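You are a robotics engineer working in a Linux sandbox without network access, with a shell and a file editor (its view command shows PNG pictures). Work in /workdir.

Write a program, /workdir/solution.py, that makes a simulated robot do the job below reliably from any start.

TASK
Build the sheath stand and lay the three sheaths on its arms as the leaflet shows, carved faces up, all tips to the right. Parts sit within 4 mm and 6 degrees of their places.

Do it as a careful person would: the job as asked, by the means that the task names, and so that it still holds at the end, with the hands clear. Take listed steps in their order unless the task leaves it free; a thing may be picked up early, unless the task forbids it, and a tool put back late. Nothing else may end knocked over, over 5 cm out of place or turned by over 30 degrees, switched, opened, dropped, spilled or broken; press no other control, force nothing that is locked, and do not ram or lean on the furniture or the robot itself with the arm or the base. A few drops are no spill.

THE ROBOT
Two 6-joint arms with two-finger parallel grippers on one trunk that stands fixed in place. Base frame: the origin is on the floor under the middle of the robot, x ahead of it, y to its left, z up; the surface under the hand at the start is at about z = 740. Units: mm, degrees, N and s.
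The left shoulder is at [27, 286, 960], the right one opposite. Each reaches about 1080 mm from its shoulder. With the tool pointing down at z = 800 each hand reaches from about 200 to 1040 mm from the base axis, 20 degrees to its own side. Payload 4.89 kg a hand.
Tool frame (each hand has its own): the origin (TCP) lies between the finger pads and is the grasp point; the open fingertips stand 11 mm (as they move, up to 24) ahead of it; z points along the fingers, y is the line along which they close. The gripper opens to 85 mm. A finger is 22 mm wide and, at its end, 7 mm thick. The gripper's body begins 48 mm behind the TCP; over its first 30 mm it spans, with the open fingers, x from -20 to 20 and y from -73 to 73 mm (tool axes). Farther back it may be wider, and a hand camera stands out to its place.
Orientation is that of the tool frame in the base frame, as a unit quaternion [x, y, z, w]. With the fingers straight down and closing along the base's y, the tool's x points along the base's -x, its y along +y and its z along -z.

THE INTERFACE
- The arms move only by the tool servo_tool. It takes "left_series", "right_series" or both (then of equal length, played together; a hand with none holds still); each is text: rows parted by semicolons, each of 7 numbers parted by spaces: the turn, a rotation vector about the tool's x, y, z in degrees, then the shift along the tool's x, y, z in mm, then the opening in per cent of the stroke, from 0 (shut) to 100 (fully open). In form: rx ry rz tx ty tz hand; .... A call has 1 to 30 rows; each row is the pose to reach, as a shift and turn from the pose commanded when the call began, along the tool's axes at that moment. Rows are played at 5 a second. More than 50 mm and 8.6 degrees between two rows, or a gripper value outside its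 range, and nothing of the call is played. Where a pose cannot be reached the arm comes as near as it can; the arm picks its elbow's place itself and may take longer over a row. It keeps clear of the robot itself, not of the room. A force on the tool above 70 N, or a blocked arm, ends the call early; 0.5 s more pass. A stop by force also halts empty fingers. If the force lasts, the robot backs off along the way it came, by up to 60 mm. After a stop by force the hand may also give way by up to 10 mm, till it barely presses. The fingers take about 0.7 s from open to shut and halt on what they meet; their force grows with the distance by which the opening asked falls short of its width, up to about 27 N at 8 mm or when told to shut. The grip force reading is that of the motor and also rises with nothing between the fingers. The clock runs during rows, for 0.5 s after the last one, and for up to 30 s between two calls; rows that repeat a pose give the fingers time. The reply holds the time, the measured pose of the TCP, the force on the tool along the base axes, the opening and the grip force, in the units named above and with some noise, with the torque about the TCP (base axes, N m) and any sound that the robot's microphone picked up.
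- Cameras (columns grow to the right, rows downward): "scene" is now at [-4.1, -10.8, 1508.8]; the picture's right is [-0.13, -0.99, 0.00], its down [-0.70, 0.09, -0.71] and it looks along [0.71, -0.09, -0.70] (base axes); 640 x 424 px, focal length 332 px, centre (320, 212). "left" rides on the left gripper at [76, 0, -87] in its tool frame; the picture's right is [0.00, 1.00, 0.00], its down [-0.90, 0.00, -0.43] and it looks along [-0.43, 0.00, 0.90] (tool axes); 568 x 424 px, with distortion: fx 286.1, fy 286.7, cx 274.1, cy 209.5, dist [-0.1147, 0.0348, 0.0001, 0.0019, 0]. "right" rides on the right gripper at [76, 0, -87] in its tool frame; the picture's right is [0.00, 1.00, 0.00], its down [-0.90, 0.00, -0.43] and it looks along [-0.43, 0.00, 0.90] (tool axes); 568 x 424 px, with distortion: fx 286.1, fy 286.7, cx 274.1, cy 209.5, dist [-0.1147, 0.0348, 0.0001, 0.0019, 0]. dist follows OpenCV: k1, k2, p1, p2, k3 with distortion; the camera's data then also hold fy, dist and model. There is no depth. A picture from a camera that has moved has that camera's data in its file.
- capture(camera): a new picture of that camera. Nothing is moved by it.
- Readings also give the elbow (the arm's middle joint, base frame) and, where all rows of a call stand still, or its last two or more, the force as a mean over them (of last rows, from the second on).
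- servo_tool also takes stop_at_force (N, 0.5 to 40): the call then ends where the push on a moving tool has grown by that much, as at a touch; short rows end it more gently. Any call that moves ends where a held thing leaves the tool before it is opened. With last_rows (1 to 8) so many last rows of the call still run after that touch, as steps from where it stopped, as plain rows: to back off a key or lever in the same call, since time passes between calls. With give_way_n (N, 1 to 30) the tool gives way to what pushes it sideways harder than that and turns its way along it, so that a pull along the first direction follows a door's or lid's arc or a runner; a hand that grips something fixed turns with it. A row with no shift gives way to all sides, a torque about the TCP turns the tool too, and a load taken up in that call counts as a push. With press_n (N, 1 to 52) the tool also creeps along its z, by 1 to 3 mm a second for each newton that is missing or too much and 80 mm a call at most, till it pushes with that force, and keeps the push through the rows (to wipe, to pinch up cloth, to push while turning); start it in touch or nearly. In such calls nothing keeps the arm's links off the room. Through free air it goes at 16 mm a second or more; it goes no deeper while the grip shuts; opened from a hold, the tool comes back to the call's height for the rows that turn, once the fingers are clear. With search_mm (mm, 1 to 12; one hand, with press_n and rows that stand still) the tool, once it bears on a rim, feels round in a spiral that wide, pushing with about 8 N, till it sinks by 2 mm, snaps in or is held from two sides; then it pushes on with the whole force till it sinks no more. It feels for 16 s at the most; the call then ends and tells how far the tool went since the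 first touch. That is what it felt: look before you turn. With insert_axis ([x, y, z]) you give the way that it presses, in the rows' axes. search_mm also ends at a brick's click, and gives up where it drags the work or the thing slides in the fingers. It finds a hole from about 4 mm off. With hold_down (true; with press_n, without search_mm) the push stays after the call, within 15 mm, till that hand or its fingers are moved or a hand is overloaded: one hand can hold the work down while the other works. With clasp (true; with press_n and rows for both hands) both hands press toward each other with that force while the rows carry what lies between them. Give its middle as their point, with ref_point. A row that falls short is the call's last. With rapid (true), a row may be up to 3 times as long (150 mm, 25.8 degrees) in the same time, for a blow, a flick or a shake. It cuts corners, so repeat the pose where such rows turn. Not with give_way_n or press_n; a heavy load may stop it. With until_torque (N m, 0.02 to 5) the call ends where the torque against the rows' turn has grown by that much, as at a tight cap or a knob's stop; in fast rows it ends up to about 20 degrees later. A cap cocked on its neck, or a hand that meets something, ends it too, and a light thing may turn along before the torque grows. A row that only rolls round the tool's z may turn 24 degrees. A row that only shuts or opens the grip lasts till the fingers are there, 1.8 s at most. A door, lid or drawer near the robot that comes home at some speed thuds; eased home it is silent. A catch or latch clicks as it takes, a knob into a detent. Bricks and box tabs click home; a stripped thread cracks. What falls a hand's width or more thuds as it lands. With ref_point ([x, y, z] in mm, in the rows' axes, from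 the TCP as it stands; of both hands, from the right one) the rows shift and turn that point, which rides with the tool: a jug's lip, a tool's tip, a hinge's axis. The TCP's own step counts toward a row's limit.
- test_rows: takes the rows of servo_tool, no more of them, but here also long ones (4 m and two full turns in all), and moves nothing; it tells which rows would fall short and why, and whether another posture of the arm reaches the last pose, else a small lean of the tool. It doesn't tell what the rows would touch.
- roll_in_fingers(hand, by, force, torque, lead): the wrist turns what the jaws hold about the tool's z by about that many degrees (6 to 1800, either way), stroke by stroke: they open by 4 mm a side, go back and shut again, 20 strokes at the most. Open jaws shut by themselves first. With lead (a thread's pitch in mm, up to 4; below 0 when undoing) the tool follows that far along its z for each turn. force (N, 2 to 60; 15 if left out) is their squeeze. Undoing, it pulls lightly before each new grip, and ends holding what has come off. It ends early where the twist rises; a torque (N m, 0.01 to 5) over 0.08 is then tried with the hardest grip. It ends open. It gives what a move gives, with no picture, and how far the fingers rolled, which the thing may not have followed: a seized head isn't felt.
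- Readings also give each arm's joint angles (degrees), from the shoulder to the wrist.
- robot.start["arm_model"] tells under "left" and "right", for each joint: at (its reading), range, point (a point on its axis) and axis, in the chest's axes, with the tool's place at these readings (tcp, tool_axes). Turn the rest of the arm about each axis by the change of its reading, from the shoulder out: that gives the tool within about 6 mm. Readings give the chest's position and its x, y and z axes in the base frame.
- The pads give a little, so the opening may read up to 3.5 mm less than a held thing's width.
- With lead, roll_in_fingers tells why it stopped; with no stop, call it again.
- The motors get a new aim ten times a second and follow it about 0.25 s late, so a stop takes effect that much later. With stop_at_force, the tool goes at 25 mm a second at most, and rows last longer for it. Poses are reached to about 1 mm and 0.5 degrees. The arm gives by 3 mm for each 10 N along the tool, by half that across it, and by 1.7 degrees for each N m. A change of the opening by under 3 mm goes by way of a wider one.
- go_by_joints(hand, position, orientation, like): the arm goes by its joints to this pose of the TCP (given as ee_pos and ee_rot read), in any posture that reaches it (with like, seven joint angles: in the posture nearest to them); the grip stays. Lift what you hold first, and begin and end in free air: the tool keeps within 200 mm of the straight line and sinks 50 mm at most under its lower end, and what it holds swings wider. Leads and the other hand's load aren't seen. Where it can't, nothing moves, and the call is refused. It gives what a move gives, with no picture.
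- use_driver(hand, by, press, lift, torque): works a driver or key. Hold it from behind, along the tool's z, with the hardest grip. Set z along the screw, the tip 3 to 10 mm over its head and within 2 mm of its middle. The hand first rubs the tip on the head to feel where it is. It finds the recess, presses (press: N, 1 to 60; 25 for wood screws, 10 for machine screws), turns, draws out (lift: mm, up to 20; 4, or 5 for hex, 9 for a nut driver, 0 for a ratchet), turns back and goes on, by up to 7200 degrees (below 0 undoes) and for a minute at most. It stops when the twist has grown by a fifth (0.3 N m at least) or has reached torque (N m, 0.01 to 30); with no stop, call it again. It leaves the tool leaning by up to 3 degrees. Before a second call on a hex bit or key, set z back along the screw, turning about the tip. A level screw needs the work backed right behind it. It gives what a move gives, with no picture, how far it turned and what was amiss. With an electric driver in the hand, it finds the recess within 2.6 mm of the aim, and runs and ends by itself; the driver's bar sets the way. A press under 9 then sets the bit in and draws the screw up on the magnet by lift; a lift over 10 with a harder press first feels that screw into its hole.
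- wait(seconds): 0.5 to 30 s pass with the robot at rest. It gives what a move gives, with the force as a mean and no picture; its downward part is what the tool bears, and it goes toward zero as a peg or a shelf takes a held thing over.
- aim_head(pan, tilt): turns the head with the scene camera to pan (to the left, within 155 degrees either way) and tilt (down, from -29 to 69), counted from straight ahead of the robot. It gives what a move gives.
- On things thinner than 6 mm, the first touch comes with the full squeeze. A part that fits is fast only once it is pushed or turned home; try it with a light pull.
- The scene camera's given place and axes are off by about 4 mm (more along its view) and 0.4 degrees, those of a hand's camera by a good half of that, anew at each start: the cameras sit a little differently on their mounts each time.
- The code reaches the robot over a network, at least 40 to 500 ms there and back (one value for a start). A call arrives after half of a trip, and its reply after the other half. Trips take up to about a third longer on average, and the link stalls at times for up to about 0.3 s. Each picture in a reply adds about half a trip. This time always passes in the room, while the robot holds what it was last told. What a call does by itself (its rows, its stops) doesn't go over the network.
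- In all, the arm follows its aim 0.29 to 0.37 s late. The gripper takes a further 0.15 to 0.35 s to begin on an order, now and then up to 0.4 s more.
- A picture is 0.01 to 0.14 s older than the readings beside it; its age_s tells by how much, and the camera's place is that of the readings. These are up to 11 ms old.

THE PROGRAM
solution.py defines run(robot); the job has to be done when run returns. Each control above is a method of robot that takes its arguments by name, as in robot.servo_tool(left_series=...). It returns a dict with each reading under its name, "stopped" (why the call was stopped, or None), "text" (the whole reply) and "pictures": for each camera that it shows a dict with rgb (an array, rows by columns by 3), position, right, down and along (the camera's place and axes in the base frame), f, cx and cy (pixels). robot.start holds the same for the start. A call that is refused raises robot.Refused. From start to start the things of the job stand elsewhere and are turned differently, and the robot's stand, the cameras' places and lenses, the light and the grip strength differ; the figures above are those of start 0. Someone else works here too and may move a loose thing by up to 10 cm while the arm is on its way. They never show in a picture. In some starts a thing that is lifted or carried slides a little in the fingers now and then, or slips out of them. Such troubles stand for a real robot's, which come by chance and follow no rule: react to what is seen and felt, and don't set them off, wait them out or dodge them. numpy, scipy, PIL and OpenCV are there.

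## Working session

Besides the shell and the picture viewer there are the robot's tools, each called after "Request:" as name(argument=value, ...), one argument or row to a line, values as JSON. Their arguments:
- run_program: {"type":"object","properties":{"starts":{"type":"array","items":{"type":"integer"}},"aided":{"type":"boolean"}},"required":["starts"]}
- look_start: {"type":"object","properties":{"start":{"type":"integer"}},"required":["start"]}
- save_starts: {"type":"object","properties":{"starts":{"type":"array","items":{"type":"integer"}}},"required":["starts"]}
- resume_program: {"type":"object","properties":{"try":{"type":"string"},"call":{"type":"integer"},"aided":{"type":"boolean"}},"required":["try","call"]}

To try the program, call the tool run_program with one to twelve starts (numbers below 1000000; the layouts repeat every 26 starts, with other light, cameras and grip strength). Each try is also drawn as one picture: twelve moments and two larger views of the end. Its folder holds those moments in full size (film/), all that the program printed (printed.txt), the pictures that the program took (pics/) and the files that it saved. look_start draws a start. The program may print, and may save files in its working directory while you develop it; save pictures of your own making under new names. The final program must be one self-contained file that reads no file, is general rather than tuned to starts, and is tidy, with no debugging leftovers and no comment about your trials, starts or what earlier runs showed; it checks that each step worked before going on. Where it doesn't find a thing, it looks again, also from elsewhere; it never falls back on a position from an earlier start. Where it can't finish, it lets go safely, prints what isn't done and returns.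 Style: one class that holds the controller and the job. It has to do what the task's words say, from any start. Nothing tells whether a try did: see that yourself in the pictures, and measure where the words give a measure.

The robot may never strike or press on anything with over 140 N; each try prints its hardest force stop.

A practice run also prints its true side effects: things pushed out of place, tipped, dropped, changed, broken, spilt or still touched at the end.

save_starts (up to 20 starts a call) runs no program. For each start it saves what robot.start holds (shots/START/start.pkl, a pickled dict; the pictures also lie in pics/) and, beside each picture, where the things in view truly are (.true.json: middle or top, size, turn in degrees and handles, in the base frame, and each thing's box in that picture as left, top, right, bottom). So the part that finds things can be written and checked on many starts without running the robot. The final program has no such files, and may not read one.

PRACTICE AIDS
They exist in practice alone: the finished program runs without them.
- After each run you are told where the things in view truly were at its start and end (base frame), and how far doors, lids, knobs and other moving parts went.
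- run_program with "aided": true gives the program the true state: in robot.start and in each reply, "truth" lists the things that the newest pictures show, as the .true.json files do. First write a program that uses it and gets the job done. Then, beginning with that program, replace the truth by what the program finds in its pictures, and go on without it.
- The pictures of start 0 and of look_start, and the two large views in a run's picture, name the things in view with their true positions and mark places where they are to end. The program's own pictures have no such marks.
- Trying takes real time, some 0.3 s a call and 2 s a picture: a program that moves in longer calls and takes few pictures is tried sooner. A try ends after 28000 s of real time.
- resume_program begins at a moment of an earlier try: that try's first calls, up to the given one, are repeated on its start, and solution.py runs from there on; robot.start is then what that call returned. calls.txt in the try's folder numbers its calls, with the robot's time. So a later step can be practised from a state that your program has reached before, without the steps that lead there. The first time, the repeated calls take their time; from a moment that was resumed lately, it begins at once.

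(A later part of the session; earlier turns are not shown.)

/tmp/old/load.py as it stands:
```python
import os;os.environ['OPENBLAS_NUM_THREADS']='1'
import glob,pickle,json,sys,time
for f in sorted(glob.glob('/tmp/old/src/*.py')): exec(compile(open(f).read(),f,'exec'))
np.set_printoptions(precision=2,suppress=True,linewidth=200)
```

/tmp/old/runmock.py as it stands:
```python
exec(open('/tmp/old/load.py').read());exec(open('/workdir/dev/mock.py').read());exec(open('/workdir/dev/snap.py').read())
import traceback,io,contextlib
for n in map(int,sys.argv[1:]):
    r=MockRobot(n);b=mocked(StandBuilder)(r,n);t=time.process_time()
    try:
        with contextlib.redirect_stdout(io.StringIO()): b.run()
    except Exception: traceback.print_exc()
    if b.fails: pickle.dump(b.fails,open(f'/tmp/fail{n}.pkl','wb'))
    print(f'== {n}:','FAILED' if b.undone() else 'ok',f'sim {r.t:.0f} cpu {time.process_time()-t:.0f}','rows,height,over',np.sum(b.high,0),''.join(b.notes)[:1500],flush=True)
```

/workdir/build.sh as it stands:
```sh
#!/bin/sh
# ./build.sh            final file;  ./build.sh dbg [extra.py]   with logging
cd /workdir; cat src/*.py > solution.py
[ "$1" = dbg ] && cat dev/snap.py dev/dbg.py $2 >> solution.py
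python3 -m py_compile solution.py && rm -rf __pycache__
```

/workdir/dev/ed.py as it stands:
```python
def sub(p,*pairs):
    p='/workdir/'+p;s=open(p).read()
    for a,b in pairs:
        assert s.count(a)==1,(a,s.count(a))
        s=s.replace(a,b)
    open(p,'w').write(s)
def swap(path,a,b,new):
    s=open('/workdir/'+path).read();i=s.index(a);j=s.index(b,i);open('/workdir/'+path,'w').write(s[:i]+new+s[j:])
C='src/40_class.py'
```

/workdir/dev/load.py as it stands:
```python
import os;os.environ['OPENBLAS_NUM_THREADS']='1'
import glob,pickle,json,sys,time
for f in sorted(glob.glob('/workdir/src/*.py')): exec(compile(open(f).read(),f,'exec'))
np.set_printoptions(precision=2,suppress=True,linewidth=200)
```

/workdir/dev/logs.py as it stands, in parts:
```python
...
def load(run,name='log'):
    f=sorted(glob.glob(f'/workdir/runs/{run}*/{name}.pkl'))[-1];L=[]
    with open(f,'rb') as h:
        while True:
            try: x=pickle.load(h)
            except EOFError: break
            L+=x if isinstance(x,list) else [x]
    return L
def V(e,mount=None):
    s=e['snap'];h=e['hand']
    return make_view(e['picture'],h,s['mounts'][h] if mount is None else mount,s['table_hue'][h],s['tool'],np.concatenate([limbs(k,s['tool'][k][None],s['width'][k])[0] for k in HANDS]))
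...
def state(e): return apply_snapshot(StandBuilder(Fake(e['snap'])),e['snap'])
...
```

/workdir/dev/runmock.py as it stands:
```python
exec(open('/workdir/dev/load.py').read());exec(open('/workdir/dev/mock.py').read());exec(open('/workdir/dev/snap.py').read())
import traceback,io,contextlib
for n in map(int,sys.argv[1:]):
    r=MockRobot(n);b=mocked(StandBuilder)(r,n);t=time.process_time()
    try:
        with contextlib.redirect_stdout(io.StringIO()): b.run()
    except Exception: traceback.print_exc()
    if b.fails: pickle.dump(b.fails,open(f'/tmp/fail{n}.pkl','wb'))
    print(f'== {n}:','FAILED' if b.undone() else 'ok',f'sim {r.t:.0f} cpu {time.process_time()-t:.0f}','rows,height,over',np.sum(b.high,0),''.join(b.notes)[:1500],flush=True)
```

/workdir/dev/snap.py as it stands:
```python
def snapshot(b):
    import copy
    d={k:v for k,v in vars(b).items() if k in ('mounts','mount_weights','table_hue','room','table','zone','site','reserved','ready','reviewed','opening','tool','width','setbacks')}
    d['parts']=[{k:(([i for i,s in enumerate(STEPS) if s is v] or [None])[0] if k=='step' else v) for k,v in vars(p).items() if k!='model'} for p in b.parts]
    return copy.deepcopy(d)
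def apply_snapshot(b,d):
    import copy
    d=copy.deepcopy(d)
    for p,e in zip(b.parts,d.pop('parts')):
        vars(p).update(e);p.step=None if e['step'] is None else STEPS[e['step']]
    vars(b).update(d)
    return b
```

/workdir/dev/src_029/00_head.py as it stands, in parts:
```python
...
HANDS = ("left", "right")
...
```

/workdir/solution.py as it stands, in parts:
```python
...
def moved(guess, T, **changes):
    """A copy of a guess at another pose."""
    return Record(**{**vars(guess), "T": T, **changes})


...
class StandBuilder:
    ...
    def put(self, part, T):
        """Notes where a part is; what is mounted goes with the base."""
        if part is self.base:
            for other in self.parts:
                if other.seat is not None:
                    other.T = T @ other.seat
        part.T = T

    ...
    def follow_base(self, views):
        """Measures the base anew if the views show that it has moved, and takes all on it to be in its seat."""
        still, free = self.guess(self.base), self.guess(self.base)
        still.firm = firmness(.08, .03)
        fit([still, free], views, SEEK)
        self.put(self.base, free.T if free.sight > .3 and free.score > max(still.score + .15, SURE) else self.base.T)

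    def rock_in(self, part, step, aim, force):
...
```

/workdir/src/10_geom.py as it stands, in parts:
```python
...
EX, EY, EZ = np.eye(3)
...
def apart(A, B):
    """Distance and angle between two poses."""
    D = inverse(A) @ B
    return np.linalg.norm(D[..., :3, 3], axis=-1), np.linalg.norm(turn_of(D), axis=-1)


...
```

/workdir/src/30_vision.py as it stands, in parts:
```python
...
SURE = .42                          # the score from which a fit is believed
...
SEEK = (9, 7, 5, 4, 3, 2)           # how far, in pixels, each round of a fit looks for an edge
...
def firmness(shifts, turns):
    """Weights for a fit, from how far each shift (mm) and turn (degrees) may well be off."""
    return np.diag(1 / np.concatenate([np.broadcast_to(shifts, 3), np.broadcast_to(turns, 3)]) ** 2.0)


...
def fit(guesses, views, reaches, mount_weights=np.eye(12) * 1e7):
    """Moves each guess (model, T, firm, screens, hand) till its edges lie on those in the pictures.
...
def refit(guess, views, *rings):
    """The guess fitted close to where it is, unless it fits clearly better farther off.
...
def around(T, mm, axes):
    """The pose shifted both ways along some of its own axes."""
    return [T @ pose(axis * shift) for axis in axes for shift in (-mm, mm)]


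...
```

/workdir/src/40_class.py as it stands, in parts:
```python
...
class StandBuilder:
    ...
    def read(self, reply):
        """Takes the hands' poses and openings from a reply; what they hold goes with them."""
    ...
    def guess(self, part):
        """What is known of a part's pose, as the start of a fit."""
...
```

View /workdir/v/a.png

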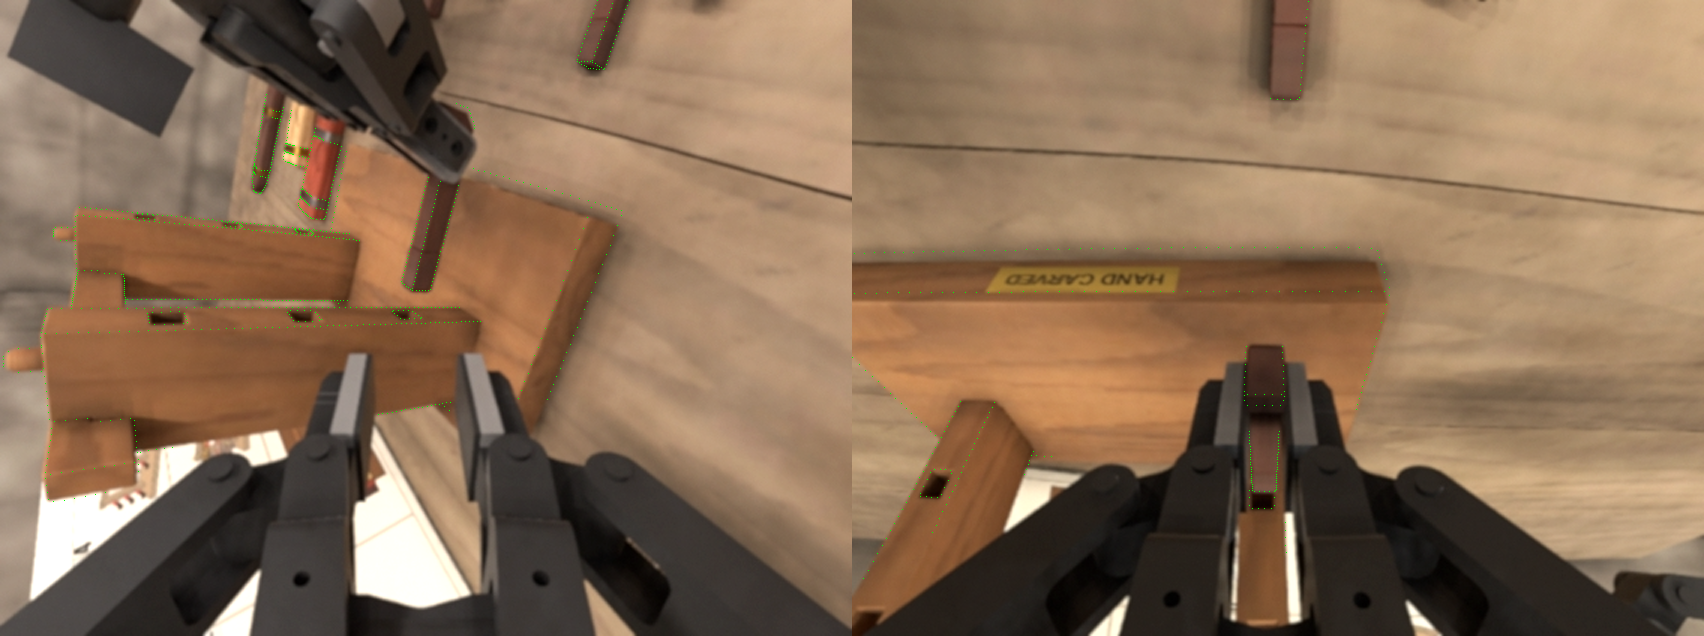

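```bash
cd /workdir; export OPENBLAS_NUM_THREADS=1; cat > t.py <<'E'
exec(open('/workdir/dev/logs.py').read())
L=load('030_start199');ims=[]
for k in (25,27,29,31,33,35,37,40,42):
    b=state(L[k+1]);views=[V(L[j]) for j in (k,k+1)]
    still,free=b.guess(b.base),b.guess(b.base);still.firm=firmness(.08,.03);fit([still,free],views,SEEK)
    t=time.time();r=refit(b.guess(b.base),views,around(b.base.T,6,(EX,EY)));t=time.time()-t
    print(k,[t['centre'] for t in L[k]['truth'] if 'base' in t['name']],'still %.2f free %.2f sight %.2f'%(still.score,free.score,free.sight),free.T[:3,3],'refit %.2f'%r.score,r.T[:3,3],round(t,2))
E
python3 t.py
```

```text
25 [[868.0, -108.0, 754.0]] still 0.74 free 0.75 sight 0.23 [ 868.11 -107.43  754.  ] refit 0.75 [ 868.11 -107.42  754.  ] 0.04
27 [[868.0, -108.0, 754.0]] still 0.71 free 0.71 sight 0.26 [ 867.86 -107.32  754.  ] refit 0.72 [ 867.85 -107.32  754.  ] 0.05
29 [[868.0, -108.0, 754.0]] still 0.73 free 0.71 sight 0.26 [ 867.8  -107.42  754.  ] refit 0.71 [ 867.8  -107.43  754.  ] 0.04
31 [[874.0, -107.0, 754.0]] still 0.40 free 0.72 sight 0.26 [ 873.75 -106.61  754.  ] refit 0.72 [ 873.75 -106.61  754.  ] 0.04
33 [[874.0, -107.0, 754.0]] still 0.32 free 0.77 sight 0.24 [ 873.19 -106.56  754.  ] refit 0.77 [ 873.19 -106.56  754.  ] 0.04
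35 [[874.0, -107.0, 754.0]] still 0.33 free 0.76 sight 0.24 [ 872.97 -106.55  754.  ] refit 0.76 [ 872.97 -106.55  754.  ] 0.04
37 [[874.0, -107.0, 754.0]] still 0.29 free 0.68 sight 0.24 [ 873.04 -106.63  754.  ] refit 0.68 [ 873.03 -106.63  754.  ] 0.05
40 [[874.0, -107.0, 754.0]] still 0.35 free 0.45 sight 0.49 [ 868.29 -107.31  754.  ] refit 0.77 [ 873.8  -106.86  754.  ] 0.17
42 [[874.0, -107.0, 754.0]] still 0.32 free 0.35 sight 0.51 [ 868.74 -107.43  754.  ] refit 0.74 [ 873.59 -107.03  754.  ] 0.17
```

```bash
cd /workdir; export OPENBLAS_NUM_THREADS=1; cat > dev/base_eval.py <<'E'
exec(open('/workdir/dev/logs.py').read())
for d in sys.argv[1:]:
    L=load(d);n=0
    for k in range(8,len(L)-1):
        if (L[k]['hand'],L[k+1]['hand'])!=HANDS or L[k+1]['call']!=L[k]['call']+1: continue
        b=state(L[k+1]);tr=[np.array(t['centre']) for j in (k,k+1) for t in L[j]['truth'] if 'base' in t['name']]
        if b.base.T is None or b.base.hand or not tr: continue
        views=[V(L[j]) for j in (k,k+1)];n+=1
        still,free=b.guess(b.base),b.guess(b.base);still.firm=firmness(.08,.03);fit([still,free],views,SEEK)
        r=refit(b.guess(b.base),views,around(b.base.T,6,(EX,EY)))
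        old=free.sight>.3 and free.score>max(still.score+.15,SURE);new=r.sight>.2 and r.score>max(still.score+.15,SURE)
        err=lambda T:np.linalg.norm(T[:3,3]-tr[0])
        if old or new or err(b.base.T)>3: print(d[-8:],k,'old' if old else '---','new' if new else '---','still %.2f free %.2f refit %.2f sight %.2f  err prior %.1f free %.1f refit %.1f turn %.1f'%(still.score,free.score,r.score,r.sight,err(b.base.T),err(free.T),err(r.T),apart(b.base.T,r.T)[1]),flush=True)
    print(d,n,flush=True)
E
(timeout 560 python3 dev/base_eval.py $(cd runs; ls -d 029_start19[1-578] 029_start20* 030_* 027*) > v/s1.txt &  timeout 560 python3 dev/base_eval.py $(cd runs; ls -d 028* 025_start15[2-9]) > v/s2.txt; wait); cat v/s1.txt v/s2.txt | grep -v "^0.._start" | cut -c1-150 | head -90; cat v/s1.txt v/s2.txt | grep -c "^0.._start"
```

```text
start140 14 old new still 0.56 free 0.76 refit 0.72 sight 0.80  err prior 1.1 free 0.2 refit 0.3 turn 0.1
start140 23 old new still 0.55 free 0.83 refit 0.81 sight 0.67  err prior 0.2 free 1.1 refit 0.8 turn 0.3
start140 30 --- new still 0.62 free 0.87 refit 0.87 sight 0.26  err prior 1.2 free 0.2 refit 0.2 turn 0.2
start140 32 --- new still 0.61 free 0.82 refit 0.82 sight 0.26  err prior 1.2 free 0.5 refit 0.5 turn 0.3
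start140 41 old --- still 0.62 free 0.78 refit 0.77 sight 0.68  err prior 1.2 free 0.2 refit 0.1 turn 0.1
start154 18 old new still 0.61 free 0.87 refit 0.87 sight 0.44  err prior 0.7 free 1.4 refit 1.4 turn 0.2
start154 25 --- new still 0.59 free 0.84 refit 0.84 sight 0.28  err prior 1.0 free 0.5 refit 0.4 turn 0.0
start154 27 --- new still 0.64 free 0.83 refit 0.81 sight 0.31  err prior 1.0 free 0.4 refit 0.3 turn 0.1
start154 29 old new still 0.63 free 0.83 refit 0.83 sight 0.28  err prior 1.0 free 0.6 refit 0.5 turn 0.1
start154 94 --- new still 0.71 free 0.86 refit 0.87 sight 0.28  err prior 0.6 free 1.2 refit 1.2 turn 0.0
start173 109 --- new still 0.63 free 0.79 refit 0.79 sight 0.29  err prior 0.9 free 0.1 refit 0.1 turn 0.6
start173 111 old --- still 0.59 free 0.75 refit 0.74 sight 0.37  err prior 0.9 free 0.5 refit 0.5 turn 0.6
start188 38 old new still 0.69 free 0.88 refit 0.88 sight 0.33  err prior 0.9 free 1.3 refit 1.3 turn 0.0
start188 63 old --- still 0.64 free 0.81 refit 0.79 sight 0.61  err prior 1.2 free 0.7 refit 0.8 turn 0.1
start188 78 old new still 0.61 free 0.79 refit 0.77 sight 0.64  err prior 0.5 free 0.6 refit 0.6 turn 0.4
start188 110 --- new still 0.54 free 0.60 refit 0.77 sight 0.21  err prior 1.2 free 5.0 refit 1.0 turn 0.6
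start188 117 old new still 0.64 free 0.83 refit 0.82 sight 0.51  err prior 1.2 free 0.6 refit 0.6 turn 0.0
start188 124 --- new still 0.61 free 0.81 refit 0.81 sight 0.30  err prior 0.6 free 0.5 refit 0.6 turn 0.3
start188 135 old new still 0.38 free 0.83 refit 0.83 sight 0.37  err prior 0.6 free 3.6 refit 3.6 turn 0.0
start191 84 old new still 0.66 free 0.82 refit 0.82 sight 0.69  err prior 0.7 free 0.3 refit 0.3 turn 0.1
start191 143 --- new still 0.38 free 0.52 refit 0.53 sight 0.21  err prior 0.3 free 1.0 refit 0.8 turn 0.0
start192 34 --- new still 0.48 free 0.77 refit 0.77 sight 0.30  err prior 4.2 free 0.5 refit 0.6 turn 0.4
start192 36 old new still 0.47 free 0.72 refit 0.72 sight 0.31  err prior 4.2 free 1.1 refit 1.1 turn 0.4
start192 65 old new still 0.68 free 0.85 refit 0.85 sight 0.61  err prior 1.1 free 0.7 refit 0.7 turn 0.1
start192 127 old new still 0.55 free 0.78 refit 0.78 sight 0.39  err prior 0.7 free 1.8 refit 1.8 turn 0.0
start193 20 old new still 0.65 free 0.86 refit 0.85 sight 0.67  err prior 0.3 free 1.4 refit 1.5 turn 0.1
start193 34 --- new still 0.48 free 0.68 refit 0.75 sight 0.20  err prior 1.1 free 2.1 refit 0.6 turn 0.1
start193 38 --- new still 0.60 free 0.79 refit 0.79 sight 0.29  err prior 1.1 free 0.5 refit 0.5 turn 0.3
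start193 40 old new still 0.62 free 0.81 refit 0.80 sight 0.50  err prior 1.1 free 0.6 refit 0.6 turn 0.1
start194 20 old new still 0.44 free 0.74 refit 0.75 sight 0.65  err prior 1.6 free 0.4 refit 0.4 turn 0.1
start194 27 old new still 0.43 free 0.71 refit 0.71 sight 0.35  err prior 0.1 free 2.5 refit 2.5 turn 0.1
start194 49 old new still 0.69 free 0.87 refit 0.87 sight 0.55  err prior 1.1 free 0.7 refit 0.7 turn 0.0
start194 116 old new still 0.60 free 0.81 refit 0.81 sight 0.33  err prior 0.7 free 1.7 refit 1.6 turn 0.1
start194 134 old new still 0.55 free 0.78 refit 0.80 sight 0.36  err prior 1.7 free 0.8 refit 1.0 turn 0.2
start195 12 old --- still 0.64 free 0.80 refit 0.79 sight 0.83  err prior 0.3 free 0.7 refit 0.5 turn 0.0
start195 20 old new still 0.40 free 0.63 refit 0.62 sight 0.36  err prior 0.5 free 3.1 refit 2.2 turn 0.6
start195 31 old new still 0.67 free 0.90 refit 0.90 sight 0.32  err prior 0.5 free 2.1 refit 2.1 turn 0.1
start195 95 old new still 0.42 free 0.60 refit 0.59 sight 0.62  err prior 0.9 free 1.7 refit 1.5 turn 0.2
start195 136 old new still 0.61 free 0.79 refit 0.80 sight 0.36  err prior 1.5 free 0.7 refit 0.8 turn 0.1
start197 18 old new still 0.63 free 0.87 refit 0.85 sight 0.68  err prior 0.3 free 0.7 refit 0.6 turn 0.2
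start197 85 old new still 0.62 free 0.82 refit 0.82 sight 0.30  err prior 0.4 free 0.8 refit 0.8 turn 0.2
start197 103 old new still 0.58 free 0.77 refit 0.76 sight 0.30  err prior 0.8 free 0.6 refit 0.5 turn 0.2
start197 110 --- new still 0.52 free 0.72 refit 0.67 sight 0.27  err prior 0.6 free 1.0 refit 1.0 turn 0.7
start198 33 old new still 0.54 free 0.86 refit 0.86 sight 0.37  err prior 0.4 free 1.9 refit 1.8 turn 0.1
start198 35 old new still 0.70 free 0.86 refit 0.86 sight 0.44  err prior 0.4 free 1.2 refit 1.1 turn 0.0
start198 55 old new still 0.55 free 0.72 refit 0.70 sight 0.50  err prior 0.8 free 0.5 refit 0.3 turn 0.1
start198 114 old new still 0.59 free 0.85 refit 0.85 sight 0.62  err prior 0.5 free 0.7 refit 0.7 turn 0.1
start198 132 old new still 0.48 free 0.71 refit 0.71 sight 0.35  err prior 0.7 free 1.6 refit 1.4 turn 0.2
start198 147 old new still 0.48 free 0.68 refit 0.65 sight 0.63  err prior 1.6 free 0.6 refit 0.8 turn 0.0
start200 9 old new still 0.54 free 0.82 refit 0.82 sight 0.50  err prior 1.1 free 0.6 refit 0.6 turn 0.3
start200 16 old new still 0.67 free 0.85 refit 0.85 sight 0.32  err prior 0.6 free 1.1 refit 1.1 turn 0.1
start200 18 old new still 0.60 free 0.87 refit 0.87 sight 0.44  err prior 0.6 free 1.7 refit 1.7 turn 0.2
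start200 38 old new still 0.68 free 0.85 refit 0.84 sight 0.58  err prior 1.3 free 0.3 refit 0.3 turn 0.2
start200 67 old new still 0.52 free 0.82 refit 0.79 sight 0.64  err prior 2.2 free 0.8 refit 1.0 turn 0.6
start200 79 old new still 0.66 free 0.87 refit 0.87 sight 0.59  err prior 0.8 free 2.3 refit 2.2 turn 0.0
start200 85 old --- still 0.67 free 0.83 refit 0.82 sight 0.67  err prior 0.8 free 0.1 refit 0.1 turn 0.0
start200 94 old new still 0.65 free 0.81 refit 0.81 sight 0.36  err prior 0.1 free 1.0 refit 1.0 turn 0.1
start200 120 old new still 0.39 free 0.81 refit 0.79 sight 0.36  err prior 2.0 free 1.1 refit 1.0 turn 0.1
start200 127 --- new still 0.61 free 0.84 refit 0.81 sight 0.28  err prior 1.1 free 1.9 refit 1.9 turn 0.1
start201 18 old new still 0.70 free 0.88 refit 0.87 sight 0.68  err prior 1.2 free 1.6 refit 1.5 turn 0.0
start201 59 old new still 0.69 free 0.87 refit 0.87 sight 0.64  err prior 0.7 free 0.3 refit 0.2 turn 0.0
start201 84 old new still 0.48 free 0.67 refit 0.65 sight 0.34  err prior 0.3 free 1.7 refit 2.2 turn 0.7
start201 94 --- new still 0.53 free 0.83 refit 0.85 sight 0.25  err prior 1.7 free 0.6 refit 0.8 turn 1.2
start201 103 --- new still 0.60 free 0.82 refit 0.82 sight 0.30  err prior 1.7 free 0.8 refit 0.9 turn 0.7
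start201 120 old new still 0.67 free 0.85 refit 0.85 sight 0.56  err prior 1.7 free 0.8 refit 0.8 turn 0.6
start202 91 --- new still 0.43 free 0.74 refit 0.70 sight 0.33  err prior 0.9 free 0.5 refit 1.4 turn 0.0
start202 95 old new still 0.49 free 0.69 refit 0.74 sight 0.31  err prior 0.9 free 0.6 refit 0.6 turn 0.2
start203 19 old new still 0.64 free 0.84 refit 0.85 sight 0.68  err prior 0.8 free 0.1 refit 0.1 turn 0.3
start203 24 --- new still 0.70 free 0.90 refit 0.89 sight 0.27  err prior 0.2 free 0.6 refit 0.6 turn 0.2
start203 26 old new still 0.72 free 0.89 refit 0.89 sight 0.45  err prior 0.2 free 1.1 refit 1.0 turn 0.2
start203 35 --- new still 0.66 free 0.82 refit 0.82 sight 0.28  err prior 0.9 free 0.9 refit 0.7 turn 0.1
start203 56 old new still 0.66 free 0.83 refit 0.83 sight 0.61  err prior 0.9 free 0.6 refit 0.6 turn 0.0
start203 84 old --- still 0.40 free 0.58 refit 0.55 sight 0.41  err prior 0.6 free 0.4 refit 0.7 turn 0.1
start203 95 --- new still 0.58 free 0.74 refit 0.74 sight 0.27  err prior 0.4 free 0.6 refit 0.5 turn 0.8
start203 100 --- new still 0.53 free 0.75 refit 0.75 sight 0.28  err prior 0.4 free 1.0 refit 1.0 turn 0.7
start203 102 old new still 0.54 free 0.82 refit 0.81 sight 0.32  err prior 0.4 free 0.3 refit 0.3 turn 0.7
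start196 27 --- new still 0.41 free 0.70 refit 0.70 sight 0.23  err prior 0.2 free 1.0 refit 1.0 turn 0.8
start196 90 old new still 0.65 free 0.82 refit 0.82 sight 0.38  err prior 0.2 free 1.1 refit 1.1 turn 0.1
start196 97 old new still 0.64 free 0.83 refit 0.83 sight 0.35  err prior 1.1 free 0.4 refit 0.4 turn 0.1
start196 115 --- new still 0.67 free 0.85 refit 0.85 sight 0.27  err prior 1.1 free 0.3 refit 0.3 turn 0.2
start196 123 old new still 0.59 free 0.78 refit 0.78 sight 0.64  err prior 1.1 free 1.1 refit 1.1 turn 0.0
start199 16 old new still 0.64 free 0.79 refit 0.79 sight 0.32  err prior 0.3 free 0.9 refit 0.8 turn 0.2
start199 31 --- new still 0.40 free 0.72 refit 0.72 sight 0.26  err prior 6.0 free 0.5 refit 0.5 turn 0.5
start199 33 --- new still 0.32 free 0.77 refit 0.77 sight 0.24  err prior 6.0 free 0.9 refit 0.9 turn 0.5
start199 35 --- new still 0.33 free 0.76 refit 0.76 sight 0.24  err prior 6.0 free 1.1 refit 1.1 turn 0.5
start199 37 --- new still 0.29 free 0.68 refit 0.68 sight 0.24  err prior 6.0 free 1.0 refit 1.0 turn 0.5
start199 40 --- new still 0.35 free 0.45 refit 0.77 sight 0.50  err prior 6.0 free 5.7 refit 0.2 turn 0.4
start199 42 --- new still 0.32 free 0.35 refit 0.74 sight 0.52  err prior 6.0 free 5.3 refit 0.4 turn 0.5
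start199 44 old new still 0.27 free 0.73 refit 0.73 sight 0.70  err prior 6.0 free 1.0 refit 1.0 turn 0.3
start199 46 old new still 0.27 free 0.71 refit 0.71 sight 0.68  err prior 6.0 free 1.1 refit 1.1 turn 0.4
19Traceback (most recent call last):
  File "/workdir/dev/base_eval.py", line 3, in <module>
    L=load(d);n=0
  File "<string>", line 3, in load
IndexError: list index out of range
```

```bash
cd /workdir; export OPENBLAS_NUM_THREADS=1; cat > t2.py <<'E'
exec(open('/workdir/dev/ed.py').read())
sub(C,('''        still, free = self.guess(self.base), self.guess(self.base)
        still.firm = firmness(.08, .03)
        fit([still, free], views, SEEK)
        self.put(self.base, free.T if free.sight > .3 and free.score > max(still.score + .15, SURE) else self.base.T)
''','''        still = moved(self.guess(self.base), self.base.T, firm=firmness(.08, .03))
        fit([still], views, SEEK)
        free = refit(self.guess(self.base), views, around(self.base.T, 6, (EX, EY)))
        self.put(self.base, free.T if free.sight > .2 and free.score > max(still.score + .15, SURE) else self.base.T)
'''))
E
python3 t2.py; ./build.sh; python3 dev/runmock.py 3 | cut -c1-100; awk 'length>120' solution.py | wc -l; grep -n "open(\|pickle\|truth\|dbg" solution.py; wc -l solution.py; cp solution.py dev/solution_031.py
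```

```text
== 3: ok sim 573 cpu 20 rows,height,over [  400.   43542.23    75.  ]  bas:l(slid 920,60,-80 by 19 t
0
2169 solution.py
```

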